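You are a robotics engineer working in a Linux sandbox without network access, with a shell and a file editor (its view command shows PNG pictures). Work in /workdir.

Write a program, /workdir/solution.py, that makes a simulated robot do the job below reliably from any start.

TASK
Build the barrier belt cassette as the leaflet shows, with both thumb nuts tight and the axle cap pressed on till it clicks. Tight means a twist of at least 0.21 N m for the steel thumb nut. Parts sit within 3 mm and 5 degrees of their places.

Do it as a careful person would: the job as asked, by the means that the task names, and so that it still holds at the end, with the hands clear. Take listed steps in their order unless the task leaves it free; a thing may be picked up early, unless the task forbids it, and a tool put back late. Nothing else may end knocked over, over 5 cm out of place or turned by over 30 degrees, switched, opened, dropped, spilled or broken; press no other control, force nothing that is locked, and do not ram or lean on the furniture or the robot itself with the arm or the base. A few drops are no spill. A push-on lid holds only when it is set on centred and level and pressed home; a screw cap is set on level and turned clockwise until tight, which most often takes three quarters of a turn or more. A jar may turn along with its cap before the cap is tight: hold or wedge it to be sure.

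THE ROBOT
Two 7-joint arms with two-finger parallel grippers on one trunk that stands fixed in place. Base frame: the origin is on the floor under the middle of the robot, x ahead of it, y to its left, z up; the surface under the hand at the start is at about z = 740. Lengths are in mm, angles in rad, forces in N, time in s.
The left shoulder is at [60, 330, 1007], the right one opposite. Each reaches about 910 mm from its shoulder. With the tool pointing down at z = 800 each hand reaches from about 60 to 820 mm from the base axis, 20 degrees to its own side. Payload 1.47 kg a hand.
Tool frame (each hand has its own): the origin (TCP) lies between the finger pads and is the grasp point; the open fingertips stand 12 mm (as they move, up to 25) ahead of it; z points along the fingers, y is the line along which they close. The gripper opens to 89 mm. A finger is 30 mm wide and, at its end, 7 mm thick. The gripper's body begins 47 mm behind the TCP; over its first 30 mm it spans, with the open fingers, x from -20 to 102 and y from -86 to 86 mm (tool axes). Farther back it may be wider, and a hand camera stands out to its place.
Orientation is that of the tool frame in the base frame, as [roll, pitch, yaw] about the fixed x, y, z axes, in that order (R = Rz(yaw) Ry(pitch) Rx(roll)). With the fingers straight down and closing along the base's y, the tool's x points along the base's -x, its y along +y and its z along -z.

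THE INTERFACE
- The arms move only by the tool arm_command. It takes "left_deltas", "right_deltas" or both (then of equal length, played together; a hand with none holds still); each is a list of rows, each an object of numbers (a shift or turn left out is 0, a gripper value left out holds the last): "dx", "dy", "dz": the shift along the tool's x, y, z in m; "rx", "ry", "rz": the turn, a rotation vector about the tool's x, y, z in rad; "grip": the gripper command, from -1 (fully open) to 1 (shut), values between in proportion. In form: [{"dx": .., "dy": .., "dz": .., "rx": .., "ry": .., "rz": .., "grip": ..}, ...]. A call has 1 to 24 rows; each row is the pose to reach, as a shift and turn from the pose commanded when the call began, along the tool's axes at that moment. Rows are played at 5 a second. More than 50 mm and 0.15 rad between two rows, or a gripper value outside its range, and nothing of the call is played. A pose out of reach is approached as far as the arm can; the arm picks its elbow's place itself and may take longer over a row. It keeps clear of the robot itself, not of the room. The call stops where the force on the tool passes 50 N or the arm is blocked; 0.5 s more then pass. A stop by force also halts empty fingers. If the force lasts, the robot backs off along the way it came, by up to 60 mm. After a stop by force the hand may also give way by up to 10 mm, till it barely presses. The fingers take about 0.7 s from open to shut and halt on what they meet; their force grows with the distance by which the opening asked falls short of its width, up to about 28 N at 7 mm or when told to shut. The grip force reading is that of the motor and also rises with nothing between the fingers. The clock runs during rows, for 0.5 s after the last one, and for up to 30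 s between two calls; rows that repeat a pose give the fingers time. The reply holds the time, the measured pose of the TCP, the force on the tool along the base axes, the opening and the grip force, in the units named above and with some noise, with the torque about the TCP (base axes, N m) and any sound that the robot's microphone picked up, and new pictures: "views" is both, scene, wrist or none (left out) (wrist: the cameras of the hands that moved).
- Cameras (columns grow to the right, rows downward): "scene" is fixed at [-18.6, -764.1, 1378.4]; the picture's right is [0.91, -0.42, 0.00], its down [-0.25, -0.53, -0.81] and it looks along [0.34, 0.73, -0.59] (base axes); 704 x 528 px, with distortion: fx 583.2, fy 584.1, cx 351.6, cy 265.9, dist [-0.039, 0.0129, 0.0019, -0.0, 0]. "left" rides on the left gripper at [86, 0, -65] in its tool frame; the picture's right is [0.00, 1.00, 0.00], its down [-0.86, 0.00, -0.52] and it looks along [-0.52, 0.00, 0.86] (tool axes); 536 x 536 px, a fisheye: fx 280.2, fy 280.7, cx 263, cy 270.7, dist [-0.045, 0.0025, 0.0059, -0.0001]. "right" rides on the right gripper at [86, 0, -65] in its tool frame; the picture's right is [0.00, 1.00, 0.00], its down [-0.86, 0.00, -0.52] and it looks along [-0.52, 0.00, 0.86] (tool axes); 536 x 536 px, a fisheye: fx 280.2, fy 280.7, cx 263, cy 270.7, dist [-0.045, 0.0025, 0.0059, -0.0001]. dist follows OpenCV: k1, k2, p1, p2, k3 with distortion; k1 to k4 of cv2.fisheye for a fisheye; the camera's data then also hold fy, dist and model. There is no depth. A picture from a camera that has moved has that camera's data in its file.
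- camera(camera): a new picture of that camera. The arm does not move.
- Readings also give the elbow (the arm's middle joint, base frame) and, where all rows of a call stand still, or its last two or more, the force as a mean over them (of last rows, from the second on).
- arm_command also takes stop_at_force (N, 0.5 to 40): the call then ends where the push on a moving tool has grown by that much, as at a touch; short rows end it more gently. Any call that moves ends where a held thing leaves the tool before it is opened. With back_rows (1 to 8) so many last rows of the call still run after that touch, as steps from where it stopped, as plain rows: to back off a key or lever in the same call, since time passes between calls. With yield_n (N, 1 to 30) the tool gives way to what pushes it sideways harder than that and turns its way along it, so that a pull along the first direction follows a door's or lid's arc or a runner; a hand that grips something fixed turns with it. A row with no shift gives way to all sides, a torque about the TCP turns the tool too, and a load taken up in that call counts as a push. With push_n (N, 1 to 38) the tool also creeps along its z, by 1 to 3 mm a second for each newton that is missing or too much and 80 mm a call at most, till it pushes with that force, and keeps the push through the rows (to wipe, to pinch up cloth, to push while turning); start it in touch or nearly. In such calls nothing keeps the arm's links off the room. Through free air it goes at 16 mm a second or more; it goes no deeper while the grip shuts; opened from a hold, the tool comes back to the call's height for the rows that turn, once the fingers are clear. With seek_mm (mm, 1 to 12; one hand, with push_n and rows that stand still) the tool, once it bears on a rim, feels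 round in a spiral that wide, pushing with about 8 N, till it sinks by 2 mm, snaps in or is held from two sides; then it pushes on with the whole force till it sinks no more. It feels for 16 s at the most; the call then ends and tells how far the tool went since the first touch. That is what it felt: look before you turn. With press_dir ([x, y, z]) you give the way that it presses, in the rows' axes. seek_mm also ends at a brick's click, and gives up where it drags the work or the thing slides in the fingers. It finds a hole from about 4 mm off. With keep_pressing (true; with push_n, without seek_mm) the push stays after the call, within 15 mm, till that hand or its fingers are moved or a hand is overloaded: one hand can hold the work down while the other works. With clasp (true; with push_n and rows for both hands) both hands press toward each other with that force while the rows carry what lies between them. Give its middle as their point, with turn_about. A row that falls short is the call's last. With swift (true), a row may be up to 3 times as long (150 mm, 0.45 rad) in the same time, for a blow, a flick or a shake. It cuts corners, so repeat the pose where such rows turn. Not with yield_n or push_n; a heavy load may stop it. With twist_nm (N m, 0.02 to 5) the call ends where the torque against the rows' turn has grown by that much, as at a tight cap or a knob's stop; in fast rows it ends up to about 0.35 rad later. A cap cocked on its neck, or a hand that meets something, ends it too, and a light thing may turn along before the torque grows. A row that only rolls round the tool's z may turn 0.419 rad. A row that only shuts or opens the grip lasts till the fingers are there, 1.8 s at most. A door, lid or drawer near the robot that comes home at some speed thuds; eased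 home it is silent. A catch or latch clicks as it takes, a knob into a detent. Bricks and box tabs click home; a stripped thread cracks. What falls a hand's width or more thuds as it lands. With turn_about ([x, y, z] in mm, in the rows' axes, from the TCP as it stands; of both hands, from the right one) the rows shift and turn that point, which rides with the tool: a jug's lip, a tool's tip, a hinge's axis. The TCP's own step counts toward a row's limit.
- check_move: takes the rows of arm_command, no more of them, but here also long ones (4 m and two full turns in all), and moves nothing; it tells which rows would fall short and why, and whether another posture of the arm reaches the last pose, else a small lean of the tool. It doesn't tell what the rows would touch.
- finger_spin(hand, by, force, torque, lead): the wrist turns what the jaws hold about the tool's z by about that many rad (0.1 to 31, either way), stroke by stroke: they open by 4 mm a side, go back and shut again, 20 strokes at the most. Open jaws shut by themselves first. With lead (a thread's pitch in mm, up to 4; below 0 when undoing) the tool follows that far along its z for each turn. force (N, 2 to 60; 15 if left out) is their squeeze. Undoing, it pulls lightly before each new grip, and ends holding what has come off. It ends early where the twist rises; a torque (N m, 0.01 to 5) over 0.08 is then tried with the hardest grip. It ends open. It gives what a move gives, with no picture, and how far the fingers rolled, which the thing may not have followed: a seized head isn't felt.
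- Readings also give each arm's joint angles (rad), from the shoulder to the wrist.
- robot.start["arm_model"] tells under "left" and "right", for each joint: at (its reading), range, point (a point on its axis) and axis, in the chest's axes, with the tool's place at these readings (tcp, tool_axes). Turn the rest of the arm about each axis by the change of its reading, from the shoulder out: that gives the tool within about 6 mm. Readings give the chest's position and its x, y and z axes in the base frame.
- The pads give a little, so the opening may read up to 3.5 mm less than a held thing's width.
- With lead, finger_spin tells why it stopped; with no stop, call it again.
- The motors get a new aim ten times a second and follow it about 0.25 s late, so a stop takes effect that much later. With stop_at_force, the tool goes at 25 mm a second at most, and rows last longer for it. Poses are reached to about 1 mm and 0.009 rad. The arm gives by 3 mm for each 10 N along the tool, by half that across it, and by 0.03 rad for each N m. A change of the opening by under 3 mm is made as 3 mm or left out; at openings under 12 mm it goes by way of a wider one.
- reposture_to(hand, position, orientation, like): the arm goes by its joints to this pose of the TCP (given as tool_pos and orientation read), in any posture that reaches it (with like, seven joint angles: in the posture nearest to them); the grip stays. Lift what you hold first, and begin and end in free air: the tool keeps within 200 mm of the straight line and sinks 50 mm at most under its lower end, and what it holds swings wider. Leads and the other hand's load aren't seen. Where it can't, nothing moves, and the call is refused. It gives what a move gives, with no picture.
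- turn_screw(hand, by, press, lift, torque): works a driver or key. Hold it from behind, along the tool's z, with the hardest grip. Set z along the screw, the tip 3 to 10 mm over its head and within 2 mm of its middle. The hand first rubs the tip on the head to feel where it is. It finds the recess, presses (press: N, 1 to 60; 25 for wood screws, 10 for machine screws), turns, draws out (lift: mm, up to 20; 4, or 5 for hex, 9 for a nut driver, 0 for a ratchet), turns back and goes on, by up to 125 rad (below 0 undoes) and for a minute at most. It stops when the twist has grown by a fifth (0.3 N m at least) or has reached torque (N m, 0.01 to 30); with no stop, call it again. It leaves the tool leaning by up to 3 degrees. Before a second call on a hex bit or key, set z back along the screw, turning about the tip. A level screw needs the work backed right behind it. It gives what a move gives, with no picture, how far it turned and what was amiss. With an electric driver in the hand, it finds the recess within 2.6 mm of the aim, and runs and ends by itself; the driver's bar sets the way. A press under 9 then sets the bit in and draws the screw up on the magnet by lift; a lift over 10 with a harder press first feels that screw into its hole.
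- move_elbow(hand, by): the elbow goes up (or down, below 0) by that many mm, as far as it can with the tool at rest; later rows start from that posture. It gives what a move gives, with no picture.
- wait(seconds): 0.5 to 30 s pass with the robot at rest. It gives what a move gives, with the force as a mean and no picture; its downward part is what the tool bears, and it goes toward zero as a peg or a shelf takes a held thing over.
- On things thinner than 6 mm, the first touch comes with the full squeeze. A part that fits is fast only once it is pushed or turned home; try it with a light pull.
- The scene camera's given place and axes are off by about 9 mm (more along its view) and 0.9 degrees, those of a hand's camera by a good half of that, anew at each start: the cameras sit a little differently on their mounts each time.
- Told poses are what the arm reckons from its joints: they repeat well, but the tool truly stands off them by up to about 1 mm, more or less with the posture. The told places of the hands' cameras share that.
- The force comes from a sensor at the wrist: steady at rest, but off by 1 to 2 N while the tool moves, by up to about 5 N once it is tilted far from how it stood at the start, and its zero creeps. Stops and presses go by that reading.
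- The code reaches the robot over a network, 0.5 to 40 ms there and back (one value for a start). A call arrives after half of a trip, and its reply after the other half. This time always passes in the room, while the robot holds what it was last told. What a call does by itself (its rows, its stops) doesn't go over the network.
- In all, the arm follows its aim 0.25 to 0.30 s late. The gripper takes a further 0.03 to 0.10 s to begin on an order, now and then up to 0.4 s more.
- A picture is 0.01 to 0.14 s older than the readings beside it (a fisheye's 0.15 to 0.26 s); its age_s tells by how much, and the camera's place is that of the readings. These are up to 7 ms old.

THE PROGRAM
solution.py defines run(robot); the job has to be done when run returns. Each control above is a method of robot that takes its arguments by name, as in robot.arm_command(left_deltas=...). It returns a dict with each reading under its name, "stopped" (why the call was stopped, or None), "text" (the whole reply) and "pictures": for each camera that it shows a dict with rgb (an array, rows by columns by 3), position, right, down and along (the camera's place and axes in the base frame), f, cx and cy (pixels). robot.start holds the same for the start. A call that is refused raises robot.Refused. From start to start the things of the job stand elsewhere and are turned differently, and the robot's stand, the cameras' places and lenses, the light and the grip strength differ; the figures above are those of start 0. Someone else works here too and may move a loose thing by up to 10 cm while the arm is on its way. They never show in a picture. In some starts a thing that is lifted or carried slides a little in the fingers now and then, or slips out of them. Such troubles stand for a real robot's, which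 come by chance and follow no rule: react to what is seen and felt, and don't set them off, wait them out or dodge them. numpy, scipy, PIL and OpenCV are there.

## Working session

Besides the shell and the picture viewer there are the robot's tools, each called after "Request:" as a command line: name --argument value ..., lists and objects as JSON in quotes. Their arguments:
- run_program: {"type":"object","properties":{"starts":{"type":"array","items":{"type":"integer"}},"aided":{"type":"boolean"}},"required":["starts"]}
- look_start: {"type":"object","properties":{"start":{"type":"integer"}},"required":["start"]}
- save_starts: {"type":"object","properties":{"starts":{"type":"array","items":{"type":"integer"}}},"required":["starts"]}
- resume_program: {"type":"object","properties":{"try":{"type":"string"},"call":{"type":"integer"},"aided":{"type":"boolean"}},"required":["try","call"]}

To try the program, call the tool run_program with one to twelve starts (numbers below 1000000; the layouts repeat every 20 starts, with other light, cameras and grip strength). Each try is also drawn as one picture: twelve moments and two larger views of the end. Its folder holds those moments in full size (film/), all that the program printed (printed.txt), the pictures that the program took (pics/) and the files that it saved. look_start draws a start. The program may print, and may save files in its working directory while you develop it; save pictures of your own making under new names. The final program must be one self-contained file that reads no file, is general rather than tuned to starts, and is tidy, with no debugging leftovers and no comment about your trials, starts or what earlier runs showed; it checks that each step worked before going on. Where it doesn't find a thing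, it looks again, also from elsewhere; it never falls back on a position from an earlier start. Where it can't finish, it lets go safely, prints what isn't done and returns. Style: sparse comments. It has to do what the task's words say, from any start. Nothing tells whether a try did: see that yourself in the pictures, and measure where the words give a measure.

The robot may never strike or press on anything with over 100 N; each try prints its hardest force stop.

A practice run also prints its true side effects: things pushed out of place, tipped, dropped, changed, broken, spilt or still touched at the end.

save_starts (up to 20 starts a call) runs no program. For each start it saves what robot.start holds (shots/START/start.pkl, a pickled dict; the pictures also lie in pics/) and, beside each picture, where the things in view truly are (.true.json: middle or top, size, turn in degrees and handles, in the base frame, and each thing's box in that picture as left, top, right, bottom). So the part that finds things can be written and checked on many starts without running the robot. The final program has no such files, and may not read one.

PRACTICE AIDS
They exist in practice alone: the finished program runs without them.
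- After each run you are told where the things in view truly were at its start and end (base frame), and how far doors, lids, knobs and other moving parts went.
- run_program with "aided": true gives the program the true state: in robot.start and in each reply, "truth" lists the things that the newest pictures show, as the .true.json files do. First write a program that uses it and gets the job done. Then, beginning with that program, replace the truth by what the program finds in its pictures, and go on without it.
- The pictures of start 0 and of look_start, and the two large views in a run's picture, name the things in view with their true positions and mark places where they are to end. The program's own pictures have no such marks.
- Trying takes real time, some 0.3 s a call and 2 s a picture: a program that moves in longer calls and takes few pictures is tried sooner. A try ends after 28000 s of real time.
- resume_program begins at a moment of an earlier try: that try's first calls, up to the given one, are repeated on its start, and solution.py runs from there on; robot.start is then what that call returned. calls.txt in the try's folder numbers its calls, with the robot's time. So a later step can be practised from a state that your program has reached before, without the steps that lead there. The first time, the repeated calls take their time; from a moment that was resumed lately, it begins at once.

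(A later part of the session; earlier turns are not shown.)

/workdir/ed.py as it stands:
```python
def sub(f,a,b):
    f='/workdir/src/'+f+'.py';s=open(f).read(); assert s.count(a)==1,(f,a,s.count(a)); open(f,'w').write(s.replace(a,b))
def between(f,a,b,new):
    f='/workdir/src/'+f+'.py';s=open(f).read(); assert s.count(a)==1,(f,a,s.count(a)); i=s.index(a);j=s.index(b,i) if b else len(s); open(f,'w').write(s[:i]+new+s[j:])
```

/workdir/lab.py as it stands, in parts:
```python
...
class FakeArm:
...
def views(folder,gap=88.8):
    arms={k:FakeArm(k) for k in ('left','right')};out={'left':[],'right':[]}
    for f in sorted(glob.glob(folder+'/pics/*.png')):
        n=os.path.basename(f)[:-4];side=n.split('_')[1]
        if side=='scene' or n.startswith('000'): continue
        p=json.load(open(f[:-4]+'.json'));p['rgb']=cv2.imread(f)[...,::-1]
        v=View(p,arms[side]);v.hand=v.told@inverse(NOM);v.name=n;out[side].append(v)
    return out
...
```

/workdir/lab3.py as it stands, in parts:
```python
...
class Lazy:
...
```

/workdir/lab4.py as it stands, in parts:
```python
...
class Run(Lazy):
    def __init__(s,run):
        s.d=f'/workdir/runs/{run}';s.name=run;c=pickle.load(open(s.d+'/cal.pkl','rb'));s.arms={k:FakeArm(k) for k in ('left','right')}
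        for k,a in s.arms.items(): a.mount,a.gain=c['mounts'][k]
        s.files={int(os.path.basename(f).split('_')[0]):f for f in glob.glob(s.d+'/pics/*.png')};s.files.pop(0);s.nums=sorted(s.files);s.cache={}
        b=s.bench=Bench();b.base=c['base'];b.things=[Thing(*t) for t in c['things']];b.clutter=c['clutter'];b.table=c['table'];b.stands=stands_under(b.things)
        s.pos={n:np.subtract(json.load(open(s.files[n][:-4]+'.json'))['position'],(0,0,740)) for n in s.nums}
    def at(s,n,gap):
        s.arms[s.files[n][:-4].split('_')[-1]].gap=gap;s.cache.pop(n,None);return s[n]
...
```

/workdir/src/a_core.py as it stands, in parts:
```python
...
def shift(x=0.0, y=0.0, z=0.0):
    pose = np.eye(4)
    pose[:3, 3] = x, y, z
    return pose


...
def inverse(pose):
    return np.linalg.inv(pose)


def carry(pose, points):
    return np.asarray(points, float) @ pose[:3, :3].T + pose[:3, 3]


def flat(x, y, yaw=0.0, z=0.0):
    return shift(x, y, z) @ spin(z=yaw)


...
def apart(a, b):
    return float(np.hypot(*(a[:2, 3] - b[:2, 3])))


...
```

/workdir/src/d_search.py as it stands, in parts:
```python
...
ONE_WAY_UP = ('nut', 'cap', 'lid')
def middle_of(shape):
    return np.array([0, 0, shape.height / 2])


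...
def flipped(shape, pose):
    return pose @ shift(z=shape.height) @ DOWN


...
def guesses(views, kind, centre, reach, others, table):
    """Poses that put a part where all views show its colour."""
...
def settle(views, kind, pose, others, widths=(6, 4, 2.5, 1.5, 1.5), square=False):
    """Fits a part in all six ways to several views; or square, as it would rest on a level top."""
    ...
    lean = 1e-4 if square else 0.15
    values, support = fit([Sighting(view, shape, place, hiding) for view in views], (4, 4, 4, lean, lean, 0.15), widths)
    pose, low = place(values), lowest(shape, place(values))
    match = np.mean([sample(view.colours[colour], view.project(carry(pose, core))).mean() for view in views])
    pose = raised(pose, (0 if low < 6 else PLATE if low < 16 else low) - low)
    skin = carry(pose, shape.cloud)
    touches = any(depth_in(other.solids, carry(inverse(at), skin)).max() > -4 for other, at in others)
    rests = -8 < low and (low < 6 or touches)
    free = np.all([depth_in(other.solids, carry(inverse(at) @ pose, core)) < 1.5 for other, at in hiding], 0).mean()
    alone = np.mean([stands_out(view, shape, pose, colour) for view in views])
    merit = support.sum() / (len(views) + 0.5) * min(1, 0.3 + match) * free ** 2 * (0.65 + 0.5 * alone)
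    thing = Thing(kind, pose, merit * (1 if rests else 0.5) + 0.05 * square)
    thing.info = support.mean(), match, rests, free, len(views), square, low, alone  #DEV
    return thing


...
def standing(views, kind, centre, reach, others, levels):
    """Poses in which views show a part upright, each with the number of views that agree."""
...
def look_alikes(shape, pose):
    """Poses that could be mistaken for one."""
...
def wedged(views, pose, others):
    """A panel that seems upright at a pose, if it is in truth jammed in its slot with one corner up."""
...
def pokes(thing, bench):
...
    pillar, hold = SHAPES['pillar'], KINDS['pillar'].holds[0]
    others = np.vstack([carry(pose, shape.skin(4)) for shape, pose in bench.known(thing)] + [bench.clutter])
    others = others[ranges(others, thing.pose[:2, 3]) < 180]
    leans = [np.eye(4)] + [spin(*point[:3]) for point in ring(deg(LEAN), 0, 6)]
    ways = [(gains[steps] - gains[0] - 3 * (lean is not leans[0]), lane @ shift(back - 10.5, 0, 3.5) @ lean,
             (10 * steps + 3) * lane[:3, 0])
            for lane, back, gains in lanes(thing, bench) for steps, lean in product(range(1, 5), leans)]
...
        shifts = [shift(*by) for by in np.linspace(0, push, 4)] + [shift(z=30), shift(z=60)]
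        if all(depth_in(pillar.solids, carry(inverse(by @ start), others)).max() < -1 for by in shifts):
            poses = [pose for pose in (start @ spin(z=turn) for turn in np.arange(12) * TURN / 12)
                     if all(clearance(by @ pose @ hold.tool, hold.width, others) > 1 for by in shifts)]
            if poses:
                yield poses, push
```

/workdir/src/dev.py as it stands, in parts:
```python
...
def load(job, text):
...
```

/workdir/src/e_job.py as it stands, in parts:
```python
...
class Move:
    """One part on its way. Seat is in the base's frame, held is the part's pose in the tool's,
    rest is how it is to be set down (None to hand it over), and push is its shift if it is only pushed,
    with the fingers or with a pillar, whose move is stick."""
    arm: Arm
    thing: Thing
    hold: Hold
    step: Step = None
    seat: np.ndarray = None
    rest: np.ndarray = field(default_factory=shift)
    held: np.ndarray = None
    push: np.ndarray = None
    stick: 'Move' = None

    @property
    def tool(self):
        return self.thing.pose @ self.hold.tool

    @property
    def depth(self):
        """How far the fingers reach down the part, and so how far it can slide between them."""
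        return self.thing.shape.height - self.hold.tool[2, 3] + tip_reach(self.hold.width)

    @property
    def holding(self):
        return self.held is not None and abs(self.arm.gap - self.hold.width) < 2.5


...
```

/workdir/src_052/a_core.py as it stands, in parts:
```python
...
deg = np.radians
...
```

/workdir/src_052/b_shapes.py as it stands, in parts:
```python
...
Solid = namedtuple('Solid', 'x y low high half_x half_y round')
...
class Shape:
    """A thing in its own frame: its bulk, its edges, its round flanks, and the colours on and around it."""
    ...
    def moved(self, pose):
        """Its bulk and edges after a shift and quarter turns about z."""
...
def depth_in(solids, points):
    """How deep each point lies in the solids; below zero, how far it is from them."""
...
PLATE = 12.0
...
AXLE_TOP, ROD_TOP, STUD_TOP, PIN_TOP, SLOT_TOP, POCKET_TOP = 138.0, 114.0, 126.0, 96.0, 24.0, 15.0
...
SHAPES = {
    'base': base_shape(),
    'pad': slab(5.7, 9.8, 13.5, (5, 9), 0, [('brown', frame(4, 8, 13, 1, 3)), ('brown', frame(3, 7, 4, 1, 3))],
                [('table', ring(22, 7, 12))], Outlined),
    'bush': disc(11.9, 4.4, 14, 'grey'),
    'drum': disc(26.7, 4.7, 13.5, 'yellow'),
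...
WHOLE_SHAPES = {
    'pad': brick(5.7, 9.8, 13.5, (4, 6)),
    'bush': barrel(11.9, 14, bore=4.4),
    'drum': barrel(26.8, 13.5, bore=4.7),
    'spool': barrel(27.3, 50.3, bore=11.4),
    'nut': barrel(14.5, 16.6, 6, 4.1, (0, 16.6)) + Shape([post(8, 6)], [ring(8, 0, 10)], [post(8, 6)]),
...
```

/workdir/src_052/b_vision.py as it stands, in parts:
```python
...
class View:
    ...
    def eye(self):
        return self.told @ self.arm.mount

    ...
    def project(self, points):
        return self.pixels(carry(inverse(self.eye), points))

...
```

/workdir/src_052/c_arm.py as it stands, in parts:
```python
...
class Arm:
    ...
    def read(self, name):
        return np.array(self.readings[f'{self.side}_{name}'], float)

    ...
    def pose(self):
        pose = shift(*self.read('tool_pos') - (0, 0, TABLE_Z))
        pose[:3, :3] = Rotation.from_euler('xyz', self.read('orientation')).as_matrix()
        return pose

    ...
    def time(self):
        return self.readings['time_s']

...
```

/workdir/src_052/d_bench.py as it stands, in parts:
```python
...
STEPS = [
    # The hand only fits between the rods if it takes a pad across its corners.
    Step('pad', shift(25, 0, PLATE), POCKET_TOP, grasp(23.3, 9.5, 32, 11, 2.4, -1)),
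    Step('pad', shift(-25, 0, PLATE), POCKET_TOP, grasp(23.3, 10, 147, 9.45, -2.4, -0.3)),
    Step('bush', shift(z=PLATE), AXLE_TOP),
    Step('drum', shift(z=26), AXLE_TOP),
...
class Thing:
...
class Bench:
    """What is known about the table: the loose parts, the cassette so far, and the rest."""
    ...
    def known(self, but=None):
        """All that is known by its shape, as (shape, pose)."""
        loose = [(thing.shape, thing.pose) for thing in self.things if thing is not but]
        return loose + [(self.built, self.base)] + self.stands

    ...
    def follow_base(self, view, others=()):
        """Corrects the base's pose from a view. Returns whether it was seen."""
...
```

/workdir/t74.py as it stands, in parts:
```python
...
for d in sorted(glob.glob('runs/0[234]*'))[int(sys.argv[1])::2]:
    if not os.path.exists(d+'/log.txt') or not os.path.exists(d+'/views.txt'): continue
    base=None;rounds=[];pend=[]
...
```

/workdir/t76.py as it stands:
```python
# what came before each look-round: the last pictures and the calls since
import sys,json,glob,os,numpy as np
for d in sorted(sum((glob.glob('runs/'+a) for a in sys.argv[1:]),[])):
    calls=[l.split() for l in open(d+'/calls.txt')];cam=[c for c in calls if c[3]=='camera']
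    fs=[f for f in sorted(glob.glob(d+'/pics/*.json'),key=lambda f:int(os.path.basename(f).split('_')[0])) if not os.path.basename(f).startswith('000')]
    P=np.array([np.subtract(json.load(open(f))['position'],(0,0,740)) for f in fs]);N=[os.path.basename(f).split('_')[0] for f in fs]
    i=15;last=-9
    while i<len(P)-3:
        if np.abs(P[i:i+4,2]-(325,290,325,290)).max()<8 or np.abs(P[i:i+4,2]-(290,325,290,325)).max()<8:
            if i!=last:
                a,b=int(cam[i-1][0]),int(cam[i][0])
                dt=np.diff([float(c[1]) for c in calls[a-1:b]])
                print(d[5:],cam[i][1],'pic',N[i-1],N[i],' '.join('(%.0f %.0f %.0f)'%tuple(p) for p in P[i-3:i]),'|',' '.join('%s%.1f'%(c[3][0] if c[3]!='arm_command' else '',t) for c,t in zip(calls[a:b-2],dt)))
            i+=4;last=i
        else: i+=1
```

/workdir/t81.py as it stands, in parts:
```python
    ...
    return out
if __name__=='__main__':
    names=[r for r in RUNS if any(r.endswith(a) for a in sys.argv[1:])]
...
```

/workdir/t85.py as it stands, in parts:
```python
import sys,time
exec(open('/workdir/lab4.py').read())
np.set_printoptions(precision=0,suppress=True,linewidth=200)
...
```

```bash
cd /workdir && cat lab3.py; cat > t86.py <<'EOF'
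import sys,time
exec(open('/workdir/lab4.py').read())
np.set_printoptions(precision=2,suppress=True,linewidth=200)
def dev_run(run,done):
    d=f'/workdir/runs/{run}';s=pickle.load(open(f'{d}/state{done:02d}.pkl','rb'));b=Bench()
    b.base,b.clutter,b.table=s['base'],s['clutter'].astype(float),s['table'];b.stands=[(Shape([Solid(*x) for x in sh],[]),p) for sh,p in s['stands']]
    b.things=[Thing(*t) for t in s['things']];b.todo=[STEPS[i] for i in s['left']]
    for i,st in enumerate(STEPS):
        if i not in s['left']: b.built+=SHAPES[st.kind].moved(st.seat)
    rec=[eval(l) for l in open(d+'/views.txt')];files=sorted(glob.glob(d+'/pics/*.png'));files=files[len(files)-len(rec):]
    def view(call):
        i=[r[0] for r in rec].index(call);_,side,gap,pose,mount=rec[i];a=FakeArm(side);a.gap=gap;a.mount=np.array(mount);a.gain=s['gains'][side=='left']
        V=Lazy.__new__(Lazy);V.d=d;V.arms={side:a};V.files={0:files[i]};V.cache={};print(files[i]);return V[0]
    return b,view
if __name__=='__main__':
    b,view=dev_run('054_start316',1);b.things=[t for t in b.things if t.kind!='pad']
    vs=[view(c) for c in (382,385,388,391)]
    ims=[]
    for v in vs:
        p=v.project(np.array([420.,-135,18])).astype(int);ims.append(cv2.resize(v.image[max(0,p[1]-70):p[1]+70,max(0,p[0]-70):p[0]+70].astype(np.float32),(400,400),interpolation=cv2.INTER_CUBIC))
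    im=np.hstack(ims);cv2.imwrite('v/x.png',np.clip(im[...,::-1]*(255 if im.max()<5 else 1),0,255).astype(np.uint8))
EOF
python3 t86.py
```

```text
# views of a final-build run: V=final_views('030_start109') -> dict picture number -> View (lazy), with calibration and bench
exec(open('/workdir/lab.py').read())
class Lazy:
    def __init__(s,run):
        s.d=f'/workdir/runs/{run}';s.arms={k:FakeArm(k) for k in ('left','right')}
        for a in s.arms.values(): a.gain=None
        s.files={int(os.path.basename(f).split('_')[0]):f for f in glob.glob(s.d+'/pics/*.png')};s.files.pop(0);s.nums=sorted(s.files);s.cache={}
        b=s.bench=Bench();allv=[];close=[]
        for nums,k in ((s.nums[:8],4),(s.nums[8:15],3)):
            vs=[s[n] for n in nums]
            if b.base is None:
                b.base=max([candidates(v,b.built,shift(440,-50),250,np.arange(72)*TURN/72,3,1)[0] for v in vs[:k]],key=lambda f:f[1])[0]
            b.base,sup=calibrate(vs[k:],vs[:k],b.built,b.base);allv+=vs[:k];close+=vs[k:]
        b.register(allv);b.map_clutter(allv+close)
    def __getitem__(s,n):
        if n not in s.cache:
            f=s.files[n];p=json.load(open(f[:-4]+'.json'));p['rgb']=cv2.imread(f)[...,::-1]
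            a=s.arms[f[:-4].split('_')[-1]];t=shift(*np.subtract(p['position'],(0,0,740)));t[:3,:3]=Rotation.from_matrix(np.array([p['right'],p['down'],p['along']]).T).as_matrix()
            a.pose=t@inverse(NOM);s.cache[n]=View(p,a)
        return s.cache[n]
    def four(s,n): i=s.nums.index(n);return [s[m] for m in s.nums[i:i+4]]
    def upto(s,k):
        b=s.bench;b.built=built(k);b.todo=STEPS[k:];b.things=[t for t in b.things if t.kind in {st.kind for st in b.todo}]
def log(*a): pass
/workdir/runs/054_start316/pics/433_left.png
/workdir/runs/054_start316/pics/436_left.png
/workdir/runs/054_start316/pics/439_left.png
/workdir/runs/054_start316/pics/442_left.png
```

View /workdir/v/x.png

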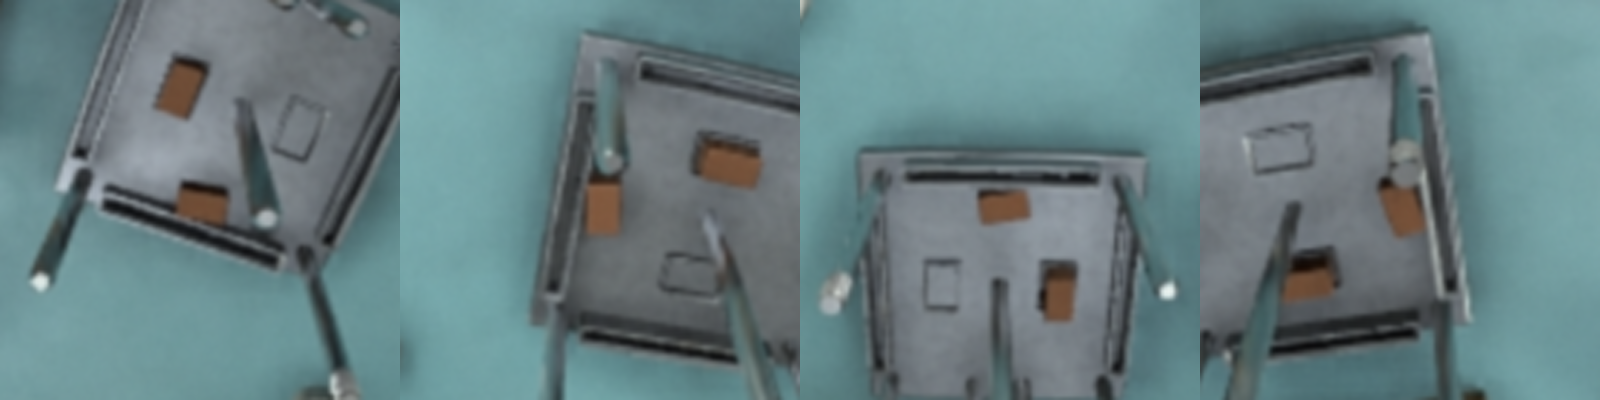

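```bash
cd /workdir && cat > t87.py <<'EOF'
__name__='x'
exec(open('/workdir/t86.py').read())
b,view=dev_run('054_start316',1);b.things=[t for t in b.things if t.kind!='pad']
vs=[view(c) for c in (382,385,388,391)]
b.follow_base(min(vs,key=lambda v:apart(v.eye,b.base)))
centre=shift(*np.mean([v.eye[:2,3] for v in vs],0));print(centre[:2,3])
others=b.known();shape=WHOLE_SHAPES['pad']
def show(t): print(carry(t.pose,middle_of(shape)),t.pose[:3,2],'%.2f'%t.merit,np.round(getattr(t,'info',0),2))
t0=time.time()
up=standing(vs,'pad',centre,230,others,(0,PLATE));print([(c,p[:3,3]) for c,p in up])
g=guesses(vs,'pad',centre,230,others,b.table);print(time.time()-t0)
print(np.array([carry(p,middle_of(shape)) for p in g]).round().tolist())
finds=sorted((settle(vs,'pad',p,others) for p in g),key=lambda t:-t.merit)
for t in finds[:6]: show(t)
print('near');
for t in [t for t in finds if apart(t.pose,shift(420,-135))<25][:5]: show(t)
hint=flat(421,-135,deg(-1),12);show(settle(vs,'pad',hint,others))
for p in look_alikes(shape,hint):
    for sq in (0,1): show(settle(vs,'pad',p,others,(3,2,1.5,1.5),sq))
EOF
python3 t87.py
```

```text
Traceback (most recent call last):
  File "/workdir/t87.py", line 2, in <module>
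    exec(open('/workdir/t86.py').read())
    ~~~~^^^^^^^^^^^^^^^^^^^^^^^^^^^^^^^^
  File "<string>", line 2, in <module>
  File "<string>", line 2, in <module>
  File "<string>", line 28, in <module>
AttributeError: 'NoneType' object has no attribute '__dict__'. Did you mean: '__dir__'?
```

```bash
cd /workdir && sed -i "s/    stick: 'Move' = None/    stick: object = None/" src/e_job.py && python3 t87.py
```

```text
/workdir/runs/054_start316/pics/433_left.png
/workdir/runs/054_start316/pics/436_left.png
/workdir/runs/054_start316/pics/439_left.png
/workdir/runs/054_start316/pics/442_left.png
[ 430.99 -146.7 ]
[(np.int64(1), array([ 400.76, -327.08,   12.  ])), (np.int64(1), array([ 405.89, -279.62,   12.  ])), (np.int64(2), array([ 408.04, -242.12,   12.  ])), (np.int64(1), array([ 341.77, -233.46,   12.  ])), (np.int64(2), array([ 411.27, -242.31,   12.  ])), (np.int64(1), array([ 396.24, -342.4 ,   12.  ])), (np.int64(1), array([ 332.57, -227.99,   12.  ])), (np.int64(0), array([ 324.73, -263.36,   12.  ])), (np.int64(0), array([ 396.66, -329.74,   12.  ]))]
2.8663032054901123
[[420.0, -135.0, 21.0], [420.0, -136.0, 21.0], [420.0, -135.0, 21.0], [420.0, -135.0, 21.0], [420.0, -136.0, 22.0], [419.0, -136.0, 21.0], [420.0, -135.0, 21.0], [420.0, -135.0, 21.0], [420.0, -136.0, 22.0], [419.0, -136.0, 21.0], [419.0, -136.0, 22.0], [420.0, -136.0, 21.0], [297.0, 67.0, 16.0], [299.0, 65.0, 18.0], [296.0, 68.0, 16.0], [298.0, 65.0, 19.0], [299.0, 64.0, 19.0], [295.0, 68.0, 15.0], [299.0, 67.0, 16.0], [296.0, 68.0, 15.0], [297.0, 66.0, 18.0], [296.0, 68.0, 16.0], [295.0, 65.0, 19.0], [297.0, 69.0, 15.0], [371.0, -150.0, 20.0], [378.0, -151.0, 32.0], [377.0, -151.0, 32.0], [377.0, -151.0, 33.0], [372.0, -149.0, 32.0], [366.0, 77.0, 23.0], [373.0, -150.0, 32.0], [377.0, -150.0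, 32.0], [368.0, 77.0, 24.0], [369.0, 78.0, 25.0], [379.0, -149.0, 32.0], [369.0, 78.0, 25.0], [376.0, -150.0, 20.0], [377.0, -149.0, 25.0], [375.0, -149.0, 32.0], [376.0, -149.0, 32.0], [369.0, 77.0, 24.0], [362.0, 76.0, 23.0], [364.0, 78.0, 24.0], [365.0, 78.0, 22.0], [365.0, 78.0, 22.0], [368.0, 80.0, 24.0], [367.0, 78.0, 23.0], [369.0, 78.0, 24.0], [408.0, -267.0, 21.0], [407.0, -269.0, 20.0], [407.0, -267.0, 20.0], [408.0, -267.0, 24.0], [408.0, -267.0, 20.0], [400.0, -327.0, 20.0], [398.0, -330.0, 21.0], [407.0, -267.0, 22.0], [407.0, -267.0, 22.0], [407.0, -267.0, 24.0], [407.0, -267.0, 30.0], [399.0, -329.0, 22.0], [407.0, -267.0, 20.0], [398.0, -330.0, 20.0], [399.0, -328.0, 21.0], [397.0, -328.0, 23.0], [399.0, -325.0, 17.0], [398.0, -330.0, 21.0], [407.0, -270.0, 18.0], [399.0, -325.0, 18.0], [410.0, -266.0, 17.0], [399.0, -327.0, 21.0], [399.0, -328.0, 20.0], [400.0, -327.0, 21.0]]
[ 420.09 -134.78   23.87] [-0.02 -0.89 -0.46] 0.81 [0.79 0.95 1.   1.   4.   0.   8.16 0.99]
[ 420.41 -135.68   23.7 ] [ 0.08  0.94 -0.34] 0.73 [ 0.71  0.98  1.    1.    4.    0.   11.13  1.  ]
[ 420.2  -133.84   23.4 ] [-0.02 -0.96 -0.29] 0.72 [ 0.71  0.97  1.    1.    4.    0.   10.82  0.98]
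[ 420.17 -135.81   23.83] [ 0.02  0.92 -0.39] 0.72 [0.7  0.99 1.   1.   4.   0.   9.   1.  ]
[ 420.33 -133.75   23.43] [-0.02 -0.96 -0.29] 0.71 [ 0.7   0.96  1.    1.    4.    0.   10.93  0.98]
[ 420.35 -135.7    23.67] [ 0.05  0.94 -0.34] 0.69 [ 0.68  0.98  1.    1.    4.    0.   11.49  1.  ]
near
[ 420.09 -134.78   23.87] [-0.02 -0.89 -0.46] 0.81 [0.79 0.95 1.   1.   4.   0.   8.16 0.99]
[ 420.41 -135.68   23.7 ] [ 0.08  0.94 -0.34] 0.73 [ 0.71  0.98  1.    1.    4.    0.   11.13  1.  ]
[ 420.2  -133.84   23.4 ] [-0.02 -0.96 -0.29] 0.72 [ 0.71  0.97  1.    1.    4.    0.   10.82  0.98]
[ 420.17 -135.81   23.83] [ 0.02  0.92 -0.39] 0.72 [0.7  0.99 1.   1.   4.   0.   9.   1.  ]
[ 420.33 -133.75   23.43] [-0.02 -0.96 -0.29] 0.71 [ 0.7   0.96  1.    1.    4.    0.   10.93  0.98]
[ 419.7  -135.59   18.85] [ 0.01 -0.    1.  ] 0.93 [ 0.91  0.93  1.    1.    4.    0.   11.84  1.  ]
[ 419.69 -135.5    18.85] [ 0.01 -0.01  1.  ] 0.94 [ 0.92  0.93  1.    1.    4.    0.   11.74  1.  ]
[ 419.67 -135.54   18.75] [ 0. -0.  1.] 0.99 [ 0.92  0.93  1.    1.    4.    1.   11.66  1.  ]
[ 419.7  -135.5    18.84] [-0.01  0.01 -1.  ] 0.94 [ 0.92  0.96  1.    1.    4.    0.   11.75  1.  ]
[ 419.69 -135.53   18.75] [-0.  0. -1.] 1.01 [ 0.94  0.95  1.    1.    4.    1.   11.68  1.  ]
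[ 420.53 -135.66   18.12] [ 1.   -0.09 -0.04] 0.99 [ 0.96  0.84  1.    1.    4.    0.   12.92  1.  ]
[ 420.64 -135.66   17.71] [ 1.  -0.1 -0. ] 1.04 [ 0.97  0.83  1.    1.    4.    1.   13.16  1.  ]
[ 420.08 -132.87   22.16] [-0.03 -1.    0.05] 0.74 [0.72 0.88 1.   1.   4.   0.   6.06 0.99]
[ 420.05 -132.51   21.81] [-0.04 -1.    0.  ] 0.76 [0.7  0.88 1.   1.   4.   1.   6.51 0.98]
[ 423.63 -134.58   19.33] [-0.05  0.03  1.  ] 0.32 [ 0.47  0.61  1.    0.85  4.    0.   13.29  0.99]
[ 423.62 -133.05   18.75] [ 0. -0.  1.] 0.41 [ 0.53  0.6   1.    0.87  4.    1.   12.63  0.96]
[ 423.49 -135.02   19.58] [ 0.08 -0.04 -1.  ] 0.26 [ 0.48  0.59  1.    0.77  4.    0.   14.03  0.99]
[ 423.35 -133.58   18.75] [-0.  0. -1.] 0.38 [ 0.55  0.58  1.    0.82  4.    1.   12.39  0.97]
[ 420.19 -135.65   18.4 ] [ 0.64  0.76 -0.05] 0.29 [ 0.39  0.67  1.    0.87  4.    0.   12.58  1.  ]
[ 419.67 -135.64   17.71] [0.71 0.71 0.  ] 0.36 [ 0.41  0.68  1.    0.87  4.    1.   12.77  1.  ]
[ 421.31 -136.31   22.37] [ 0.63 -0.78  0.07] 0.54 [ 0.53  0.85  1.    1.    4.    0.   11.18  1.  ]
[ 421.54 -135.1    21.81] [ 0.68 -0.73 -0.  ] 0.58 [ 0.52  0.83  1.    1.    4.    1.   11.32  1.  ]
```

```bash
cd /workdir && cat > p.py <<'EOF'
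from ed import *
between('d_search', 'def search(views, kind, centre', '# Taking a stray part', '''def best_fit(views, kind, starts, others):
    finds = sorted((settle(views, kind, pose, others) for pose in starts), key=lambda thing: -thing.merit)[:3]
    for _ in range(2):
        finds += [settle(views, kind, pose, others, (3, 2, 1.5, 1.5), square) for thing in finds
                  for pose in look_alikes(WHOLE_SHAPES[kind], thing.pose) for square in (False, True)]
        finds = [max(finds, key=lambda thing: thing.merit)]
    return finds[0]


def search(views, kind, centre, reach, others, table, hints=()):
    """The likeliest place of a part that is none of the other things."""
    shape = WHOLE_SHAPES[kind]
    upright = standing(views, kind, centre, reach, others, (0, PLATE, STUD_TOP)[:2 + (kind == 'lid')])
    agreed = [pose for count, pose in upright if count > 1][:1]
    if agreed and shape.height > 40:
        return kind == 'panel' and wedged(views, agreed[0], others) or Thing(kind, agreed[0], 1)
    best = best_fit(views, kind, agreed, others) if agreed else Thing(kind, centre)
    if best.merit < 0.8:
        starts = [*hints, *(pose for _, pose in upright[:8]), *guesses(views, kind, centre, reach, others, table)]
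        rival = best_fit(views, kind, starts, others)
        best = rival if rival.merit > best.merit + 0.1 else best
    if best.pose[2, 2] < 0 and kind not in ONE_WAY_UP:
        best.pose = flipped(shape, best.pose)
    return best


''')
EOF
python3 p.py; grep -H "  found " runs/0[3-5]*/log.txt | sed -E 's/runs.//; s/.log.txt//' | python3 -c "
import sys,re,collections
d=collections.defaultdict(list)
for l in sys.stdin:
    m=re.search(r'found (\w+) (\[.*?\]) up (\[.*?\]) ([0-9.]+)',l)
    if not m: continue
    d[m[1]].append(float(m[4]))
    if float(m[4])<0.8 and m[1] in('pad','bush','cap','drum'): print(l.strip()[:170])
for k,v in d.items(): print(k,sorted(v))
"
```

```text
038_start213:[676]   found cap [ 378.3  -188.48   10.25] up [0.99 0.16 0.  ] 0.79 [0.75 0.93 1.   1.   3.   1.   0.46 1.  ]
038_start213:[739]   found cap [ 396.82 -381.77   10.16] up [-0.12 -0.2  -0.97] 0.64 [ 0.62  0.8   1.    1.    4.    0.   -4.22  1.  ]
038_start213:[810]   found cap [ 480.37 -241.38   10.25] up [-0.99 -0.12  0.  ] 0.76 [0.7  0.94 1.   1.   4.   1.   0.17 1.  ]
054_start316:[143]   found pad [ 408.84 -246.61    7.85] up [ 0.97 -0.14  0.19] 0.61 [0.71 0.97 1.   1.   4.   0.   1.47 0.65]
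054_start316:[407]   found pad [ 408.97 -246.19    8.09] up [ 0.96 -0.13  0.24] 0.60 [0.7  0.98 1.   1.   4.   0.   1.48 0.64]
054_start316:[435]   found pad [ 328.09 -233.63    7.1 ] up [-1.    0.06  0.01] 0.65 [ 0.74  0.97  1.    1.    4.    0.   -1.72  0.67]
nut [0.15, 0.18, 0.23, 0.23, 0.25, 0.25, 0.28, 0.33, 0.33, 0.35, 0.35, 0.36, 0.36, 0.37, 0.38, 0.39, 0.39, 0.44, 0.44, 0.44, 0.45, 0.45, 0.45, 0.47, 0.74, 0.78, 0.8, 0.83, 0.84, 0.84, 0.85, 0.85, 0.86, 0.88, 0.89, 0.89, 0.89, 0.9, 0.9, 0.9, 0.91, 0.91, 0.91, 0.93, 0.93, 0.95, 0.95, 0.97, 0.98, 0.98, 0.99, 0.99, 0.99, 1.0]
pad [0.6, 0.61, 0.65, 1.01, 1.01, 1.03, 1.04, 1.05, 1.05, 1.05, 1.05, 1.06, 1.06, 1.06, 1.06, 1.06, 1.06, 1.06, 1.06, 1.07, 1.07, 1.07, 1.07, 1.07, 1.07, 1.07, 1.07, 1.07, 1.07, 1.07, 1.07]
cap [0.64, 0.76, 0.79, 0.8, 0.81, 0.82, 0.84, 0.87, 0.88, 0.88, 0.89, 0.89, 0.9, 0.9, 1.02]
lid [0.78, 0.85, 0.93, 1.01, 1.04]
spool [1.0]
bush [0.99]
panel [1.0, 1.0, 1.0, 1.0, 1.0, 1.0, 1.0, 1.0, 1.0, 1.0]
pillar [1.0]
```

```bash
cd /workdir && cat > p.py <<'EOF'
from ed import *
sub('d_search', '''    free = np.all([depth_in(other.solids, carry(inverse(at) @ pose, core)) < 1.5 for other, at in hiding], 0).mean()
''', '''    free = np.all([depth_in(other.solids, carry(inverse(at) @ pose, core)) < 1.5 for other, at in others], 0).mean()
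''')
EOF
python3 p.py; cat > t88.py <<'EOF'
exec(open('/workdir/t86.py').read().split("if __name__")[0].replace('print(files[i]);',''))
shape=WHOLE_SHAPES['pad']
def show(t): print(carry(t.pose,middle_of(shape)),t.pose[:3,2],'%.2f'%t.merit,np.round(getattr(t,'info',0),2),flush=True)
b,view=dev_run('054_start316',1);b.things=[t for t in b.things if t.kind!='pad']
for calls in ((120,123,126,129),(134,137,140,143),(382,385,388,391),(398,401,404,407),(412,415,418,421),(426,429,432,435)):
    vs=[view(c) for c in calls];centre=shift(*np.mean([v.eye[:2,3] for v in vs],0));t0=time.time()
    t=search(vs,'pad',centre,230,b.known(),b.table,[centre]);print(calls[0],centre[:2,3],'%.0fs'%(time.time()-t0),end=' ');show(t)
EOF
python3 t88.py; python3 t76.py '052_start332' | head -20; ls runs/052_start332/pics | grep png | head -60 | tr '\n' ' '
```

```text
120 [ 442.09 -461.2 ] 2s [ 259.18 -424.94    6.75] [-0. -0.  1.] 1.07 [1.   0.98 1.   1.   4.   1.   0.69 1.  ]
134 [ 422.68 -232.21] 2s [ 258.53 -425.38    6.75] [-0.  0.  1.] 1.06 [0.99 0.83 1.   1.   4.   1.   0.26 1.  ]
382 [ 430.99 -146.7 ] 8s [ 420.63 -135.68   17.71] [-1.   0.1  0. ] 1.04 [ 0.97  0.87  1.    1.    4.    1.   13.28  1.  ]
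398 [ 421.12 -248.92] 7s [ 420.1  -135.11   17.71] [-1.    0.02  0.  ] 1.04 [ 0.97  0.81  1.    1.    4.    1.   13.99  1.  ]
412 [ 368.15 -382.  ] 6s [ 374.6  -157.46   31.49] [ 0.98 -0.18  0.  ] 0.61 [ 0.58  0.93  1.    1.    3.    1.   21.68  0.97]
426 [ 346.78 -218.95] 7s [ 420.32 -135.23   17.71] [-1.    0.08  0.  ] 1.03 [ 0.96  0.94  1.    1.    4.    1.   13.66  1.  ]
052_start332 117.2 pic 081 092 (429 -443 290) (429 -442 132) (448 -29 278) | 1.1 1.4 2.4 1.0 1.6 r2.9 0.9
052_start332 328.8 pic 184 197 (545 329 289) (623 165 289) (623 166 132) | 2.1 1.1 1.4 1.7 1.2 2.4 1.1 1.4 r2.6 1.0
052_start332 554.3 pic 300 314 (447 -30 279) (475 21 134) (476 21 262) | 15.6 r3.4 1.2 1.8 6.5 1.0 3.4 1.4 1.6 r1.1 1.0
052_start332 913.5 pic 514 527 (406 6 132) (406 5 131) (403 7 131) | 1.3 0.9 3.5 5.4 1.6 1.4 3.4 1.4 r2.6 1.0
052_start332 1190.1 pic 652 664 (472 63 248) (546 -283 274) (547 -284 114) | 2.4 1.8 1.6 1.4 1.4 4.0 1.4 1.4 r4.9 1.0
052_start332 1841.6 pic 1011 1039 (449 -4 325) (450 -4 321) (450 -4 323) | 2.3 1.0 5.4 0.7 1.0 1.6 1.0 1.5 1.0 1.5 1.0 1.5 1.0 1.6 1.0 1.5 1.0 1.6 1.0 1.5 1.0 1.6 5.4 1.4 2.8
000_left.png 000_right.png 000_scene.png 006_right.png 010_right.png 013_right.png 017_right.png 022_right.png 026_right.png 029_right.png 033_right.png 039_left.png 043_left.png 046_left.png 051_left.png 055_left.png 058_left.png 062_left.png 070_right.png 074_right.png 081_right.png 092_right.png 096_right.png 099_right.png 1011_right.png 1039_right.png 103_right.png 1054_right.png 1057_right.png 1060_right.png 1063_right.png 1067_right.png 1070_right.png 1076_right.png 1090_right.png 1094_right.png 1097_right.png 1103_right.png 1116_right.png 1121_left.png 1124_left.png 1130_left.png 1142_left.png 1147_left.png 1150_left.png 1157_left.png 1176_left.png 1182_left.png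 1185_left.png 1191_left.png 1204_left.png 1209_left.png 1220_right.png 1223_right.png 1230_right.png 1246_right.png 131_left.png 134_left.png 138_left.png 141_left.png 
```

```bash
cd /workdir && cat > t89.py <<'EOF'
import time
exec(open('/workdir/lab4.py').read())
np.set_printoptions(precision=2,suppress=True,linewidth=200)
R=Run('052_start332');b=R.bench;shape=WHOLE_SHAPES['pad']
print([(n,R.pos[n].round().tolist()) for n in R.nums if 60<n<330])
print([(t.kind,t.pose[:2,3].round().tolist()) for t in b.things if t.kind in('pad','pillar','roller')])
pads=[t for t in b.things if t.kind=='pad']
def show(t): print(carry(t.pose,middle_of(shape)),t.pose[:3,2],'%.2f'%t.merit,np.round(getattr(t,'info',0),2),flush=True)
b.things=[t for t in b.things if t.kind!='pad']
nums=[n for n in R.nums if 180<n<330]
i=0
while i+3<len(nums):
    four=nums[i:i+4];z=[R.pos[n][2] for n in four]
    if abs(z[0]-z[2])<6 and abs(z[1]-z[3])<6 and 25<z[0]-z[1]<45:
        vs=[R.at(n,88.7) for n in four];centre=shift(*np.mean([v.eye[:2,3] for v in vs],0))
        t=search(vs,'pad',centre,150,b.known(),b.table,[centre]);print(four,centre[:2,3],end=' ');show(t);i+=4
    else: i+=1
EOF
python3 t89.py
```

```text
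[(62, [452.0, -0.0, 264.0]), (70, [429.0, -443.0, 290.0]), (74, [429.0, -442.0, 132.0]), (81, [448.0, -29.0, 278.0]), (92, [311.0, 10.0, 290.0]), (96, [439.0, 83.0, 326.0]), (99, [535.0, -30.0, 289.0]), (103, [439.0, -143.0, 324.0]), (131, [501.0, 111.0, 324.0]), (134, [647.0, 99.0, 288.0]), (138, [685.0, 243.0, 323.0]), (141, [551.0, 304.0, 288.0]), (166, [502.0, 133.0, 324.0]), (170, [651.0, 129.0, 289.0]), (173, [681.0, 273.0, 324.0]), (176, [545.0, 329.0, 289.0]), (181, [623.0, 165.0, 289.0]), (184, [623.0, 166.0, 132.0]), (197, [428.0, 101.0, 325.0]), (200, [575.0, 79.0, 289.0]), (204, [621.0, 220.0, 324.0]), (207, [490.0, 290.0, 288.0]), (214, [306.0, 32.0, 324.0]), (217, [438.0, -32.0, 288.0]), (220, [525.0, 89.0, 324.0]), (223, [421.0, 195.0, 289.0]), (241, [276.0, 33.0, 324.0]), (245, [407.0, -38.0, 289.0]), (248, [498.0, 79.0, 324.0]), (251, [400.0, 189.0, 289.0]), (258, [403.0, 74.0, 324.0]), (261, [548.0, 40.0, 289.0]), (264, [606.0, 177.0, 325.0]), (267, [482.0, 258.0, 288.0]), (274, [542.0, -94.0, 290.0]), (277, [543.0, -95.0, 133.0]), (283, [447.0, -30.0, 279.0]), (292, [475.0, 21.0, 134.0]), (300, [476.0, 21.0, 262.0]), (314, [301.0, 98.0, 289.0]), (317, [416.0, 192.0, 325.0]), (321, [528.0, 94.0, 290.0]), (324, [452.0, -33.0, 324.0])]
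[('pad', [480.0, -125.0]), ('pad', [372.0, -403.0]), ('pillar', [459.0, 216.0]), ('roller', [478.0, 107.0]), ('pillar', [409.0, 151.0]), ('pillar', [400.0, 205.0]), ('roller', [419.0, 97.0]), ('pillar', [469.0, 162.0])]
[197, 200, 204, 207] [528.59 172.74] [491.18 139.37  18.75] [0. 0. 1.] 0.56 [ 0.68  1.    1.    1.    4.    1.   11.92  0.36]
[214, 217, 220, 223] [422.35  71.03] [491.34 139.68  17.71] [-0.71 -0.7   0.  ] 0.60 [ 0.77  1.    1.    1.    2.    1.   12.15  0.49]
[241, 245, 248, 251] [395.25  65.58] [496.2  143.71  18.75] [-0. -0.  1.] 0.68 [0.83 1.   1.   1.   2.   1.   9.54 0.59]
[258, 261, 264, 267] [509.94 137.29] [494.6  142.29  18.75] [-0.  0.  1.] 0.60 [ 0.73  1.    1.    1.    4.    1.   11.64  0.39]
```

```bash
cd /workdir && cat > p.py <<'EOF'
from ed import *
sub('d_search', '''    free = np.all([depth_in(other.solids, carry(inverse(at) @ pose, core)) < 1.5 for other, at in others], 0).mean()
''', '''    firm = hiding if kind == 'panel' else others
    free = np.all([depth_in(other.solids, carry(inverse(at) @ pose, core)) < 1.5 for other, at in firm], 0).mean()
''')
sub('d_search', '''    """Ways to push a part with the foot of a pillar, the best first, as (the pillar's first poses, its shift)."""''', '''    """Ways to push a part with a pillar's foot, the best first, as (the pillar's first poses, its shift)."""''')
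EOF
python3 p.py; python3 t88.py | tail -4; python3 final.py final_v5.py && diff final_v4.py final_v5.py | grep -c '^[<>]'; diff final_v4.py final_v5.py; python3 - <<'EOF'
import importlib.util
s=importlib.util.spec_from_file_location('zz','/workdir/final_v5.py');m=importlib.util.module_from_spec(s);s.loader.exec_module(m);print('loads')
EOF
```

```text
382 [ 430.99 -146.7 ] 8s [ 420.63 -135.68   17.71] [-1.   0.1  0. ] 1.04 [ 0.97  0.87  1.    1.    4.    1.   13.28  1.  ]
398 [ 421.12 -248.92] 7s [ 420.1  -135.11   17.71] [-1.    0.02  0.  ] 1.04 [ 0.97  0.81  1.    1.    4.    1.   13.99  1.  ]
412 [ 368.15 -382.  ] 6s [ 374.6  -157.46   31.49] [ 0.98 -0.18  0.  ] 0.61 [ 0.58  0.93  1.    1.    3.    1.   21.68  0.97]
426 [ 346.78 -218.95] 7s [ 420.32 -135.23   17.71] [-1.    0.08  0.  ] 1.03 [ 0.96  0.94  1.    1.    4.    1.   13.66  1.  ]
2113 lines; over 120: 0 max 120 False
139
8c8
< from itertools import product
---
> from itertools import islice, product
1183c1183,1184
<     free = np.all([depth_in(other.solids, carry(inverse(at) @ pose, core)) < 1.5 for other, at in hiding], 0).mean()
---
>     firm = hiding if kind == 'panel' else others
>     free = np.all([depth_in(other.solids, carry(inverse(at) @ pose, core)) < 1.5 for other, at in firm], 0).mean()
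1225a1227,1235
> def best_fit(views, kind, starts, others):
>     finds = sorted((settle(views, kind, pose, others) for pose in starts), key=lambda thing: -thing.merit)[:3]
>     for _ in range(2):
>         finds += [settle(views, kind, pose, others, (3, 2, 1.5, 1.5), square) for thing in finds
>                   for pose in look_alikes(WHOLE_SHAPES[kind], thing.pose) for square in (False, True)]
>         finds = [max(finds, key=lambda thing: thing.merit)]
>     return finds[0]
> 
> 
1233,1239c1243,1247
<     starts = agreed or [*hints, *(pose for _, pose in upright[:8]), *guesses(views, kind, centre, reach, others, table)]
<     finds = sorted((settle(views, kind, pose, others) for pose in starts), key=lambda thing: -thing.merit)[:3]
<     for _ in range(2):
<         finds += [settle(views, kind, pose, others, (3, 2, 1.5, 1.5), square)
<                   for thing in finds for pose in look_alikes(shape, thing.pose) for square in (False, True)]
<         finds = [max(finds, key=lambda thing: thing.merit)]
<     best = finds[0]
---
>     best = best_fit(views, kind, agreed, others) if agreed else Thing(kind, centre)
>     if best.merit < 0.8:
>         starts = [*hints, *(pose for _, pose in upright[:8]), *guesses(views, kind, centre, reach, others, table)]
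>         rival = best_fit(views, kind, starts, others)
>         best = rival if rival.merit > best.merit + 0.1 else best
1248a1257,1259
> LEAN = 12
> POCKETS = Shape([block(7.6, 11.6, 20, x=x) for x in (-25, 25)], [])
> WITHIN_REACH = [(0, 42, 0), (42, 0, 0), (-42, 0, 0), (30, -65, 0), (-30, -65, 0)]
1329,1330c1340,1341
< def shoves(thing, bench):
<     """Ways to push a part into the open with shut fingers, as (rating, the tool's first pose, its shift)."""
---
> def lanes(thing, bench):
>     """Straight ways to push a part, as (the lane's frame, how far back the part ends, the gain for each 10 mm)."""
1334c1345,1346
<     near = [(other.solids, inverse(pose)) for other, pose in bench.known(thing) if apart(pose, thing.pose) < 280]
---
>     near = [(other.solids, inverse(pose)) for other, pose in bench.known(thing) + [(POCKETS, bench.base)]
>             if apart(pose, thing.pose) < 280]
1335a1348
>     on_plate = np.abs(carry(inverse(bench.base), middle)[:2]).max() < 56
1343c1356,1357
<         rooms = np.array([room(points + length * lane[:3, 0]) for length in range(0, 101, 10)])
---
>         shifts = np.outer(range(0, 101, 10), lane[:3, 0])
>         rooms = np.array([room(points + by) for by in shifts])
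1345c1359,1369
<         gains = np.where(free, np.minimum(np.median(rooms, 1), 40) - np.arange(11) / 4, -100)
---
>         gains = np.minimum(np.median(rooms, 1), 40)
>         if on_plate:
>             gains = 40 - np.min([ranges(middle + shifts, spot) for spot in carry(bench.base, WITHIN_REACH)], 0)
>         local = carry(inverse(lane), points)
>         yield lane, local[np.abs(local[:, 1]) < 16, 0].min(), np.where(free, gains - np.arange(11) / 4, -100)
> 
> 
> def shoves(thing, bench):
>     """Ways to push a part into the open with shut fingers, as (rating, the tool's first pose, its shift)."""
>     points = carry(thing.pose, WHOLE_SHAPES[thing.kind].skin(5))
>     for lane, back, gains in lanes(thing, bench):
1348,1349d1371
<         local = carry(inverse(lane), points)
<         behind = local[np.abs(local[:, 1]) < 16, 0].min() - 4
1353c1375
<             tool = lane @ shift(behind - tips[:, 0].max(), aside, -tips[:, 2].min()) @ tool
---
>             tool = lane @ shift(back - 4 - tips[:, 0].max(), aside, -tips[:, 2].min()) @ tool
1358a1381,1398
> def pokes(thing, bench):
>     """Ways to push a part with a pillar's foot, the best first, as (the pillar's first poses, its shift)."""
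>     pillar, hold = SHAPES['pillar'], KINDS['pillar'].holds[0]
>     others = np.vstack([carry(pose, shape.skin(4)) for shape, pose in bench.known(thing)] + [bench.clutter])
>     others = others[ranges(others, thing.pose[:2, 3]) < 180]
>     leans = [np.eye(4)] + [spin(*point[:3]) for point in ring(deg(LEAN), 0, 6)]
>     ways = [(gains[steps] - gains[0] - 3 * (lean is not leans[0]), lane @ shift(back - 10.5, 0, 3.5) @ lean,
>              (10 * steps + 3) * lane[:3, 0])
>             for lane, back, gains in lanes(thing, bench) for steps, lean in product(range(1, 5), leans)]
>     for _, start, push in sorted((way for way in ways if way[0] > 0), key=lambda way: -way[0]):
>         shifts = [shift(*by) for by in np.linspace(0, push, 4)] + [shift(z=30), shift(z=60)]
>         if all(depth_in(pillar.solids, carry(inverse(by @ start), others)).max() < -1 for by in shifts):
>             poses = [pose for pose in (start @ spin(z=turn) for turn in np.arange(12) * TURN / 12)
>                      if all(clearance(by @ pose @ hold.tool, hold.width, others) > 1 for by in shifts)]
>             if poses:
>                 yield poses, push
> 
> 
1387c1427,1428
<     rest is how it is to be set down (None to hand it over), and push is its shift if it is only pushed."""
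---
>     rest is how it is to be set down (None to hand it over), and push is its shift if it is only pushed,
>     with the fingers or with a pillar, whose move is stick."""
1395a1437
>     stick: object = None
1538,1539c1580,1581
<     def plan(self):
<         """The best choice of arm, part and hold for the next step."""
---
>     def plan(self, steps):
>         """The best choice of arm, part and hold for one of some steps."""
1541c1583
<         for arm, step in product(self.arms, self.next_steps()):
---
>         for arm, step in product(self.arms, steps):
1586a1629,1630
>         if bar < -40 and np.ptp(own[:, 2]) < 26 and self.bench.at_hand('pillar'):
>             best = self.plan_poke(thing) or best
1588a1633,1642
>     def plan_poke(self, thing):
>         """A push with the foot of a pillar, if there is one, for a part that lies where the fingers have no room."""
>         bench, hold = self.bench, KINDS['pillar'].holds[0]
>         for poses, push in islice(pokes(thing, bench), 12):
>             stick = self.plan([Step('pillar', inverse(bench.base) @ pose, 0, hold) for pose in poses])
>             tool = bench.base @ stick.seat @ hold.tool
>             if self.drawback(stick.arm, tool) < 50 and not self.cramped(stick):
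>                 return Move(stick.arm, thing, Hold(inverse(thing.pose) @ tool, 0), push=push, stick=stick)
>         return None
> 
1675,1680c1729,1732
<     def shove(self, move):
<         """Pushes a part along with shut fingers, and returns where it should be."""
<         arm = move.arm
<         self.reach_for(move, 0)
<         start = arm.aim
<         arm.go(shift(*move.push) @ start, step=4, stop_at_force=4)
---
>     def push_on(self, move):
>         """Pushes a part along, and returns where it should be."""
>         arm, start = move.arm, move.arm.aim
>         arm.go(shift(*move.push) @ start, step=2 if move.stick else 4, stop_at_force=3 if move.stick else 4)
1682,1683c1734
<         arm.go(shift(*-4 * move.push / np.linalg.norm(move.push)) @ arm.aim)
<         arm.go(at_height(arm.aim, TRAVEL), step=5, stop_at_force=8)
---
>         arm.go(shift(*-3 * move.push / np.linalg.norm(move.push)) @ arm.aim)
1686a1738,1761
>     def shove(self, move):
>         self.reach_for(move, 0)
>         place = self.push_on(move)
>         move.arm.go(at_height(move.arm.aim, TRAVEL), step=5, stop_at_force=8)
>         return place
> 
>     def poke(self, move):
>         """Fetches a pillar, pushes a part with it and stands it on the table. Returns where the part should be."""
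>         stick, place = move.stick, move.thing.pose
>         try:
>             self.pick(stick)
>             self.take_aim(stick)
>             self.descend(stick, stick.seat[2, 3] + 25)
>             if not stick.arm.go(self.over_seat(stick, stick.seat[2, 3]), step=2, stop_at_force=3):
>                 stick.arm.go(raised(stick.arm.aim, 3.5))
>             place = self.push_on(move)
>         except Failed:
>             self.misses.append((move.arm, move.tool))
>         carried = stick.holding
>         stick.thing.pose = self.back_off(stick)
>         if not (carried and stick.thing.ready):
>             self.bench.forget(stick.thing)
>         return place
> 
1982,1983c2057,2058
<         if (not move or move.push is not None) and self.bench.at_hand(kind):
<             move = self.plan()
---
>         if (not move or move.push is not None and not move.stick) and self.bench.at_hand(kind):
>             move = self.plan(self.next_steps())
2010c2085
<                     place = self.shove(move)
---
>                     place = (self.poke if move.stick else self.shove)(move)
loads
```

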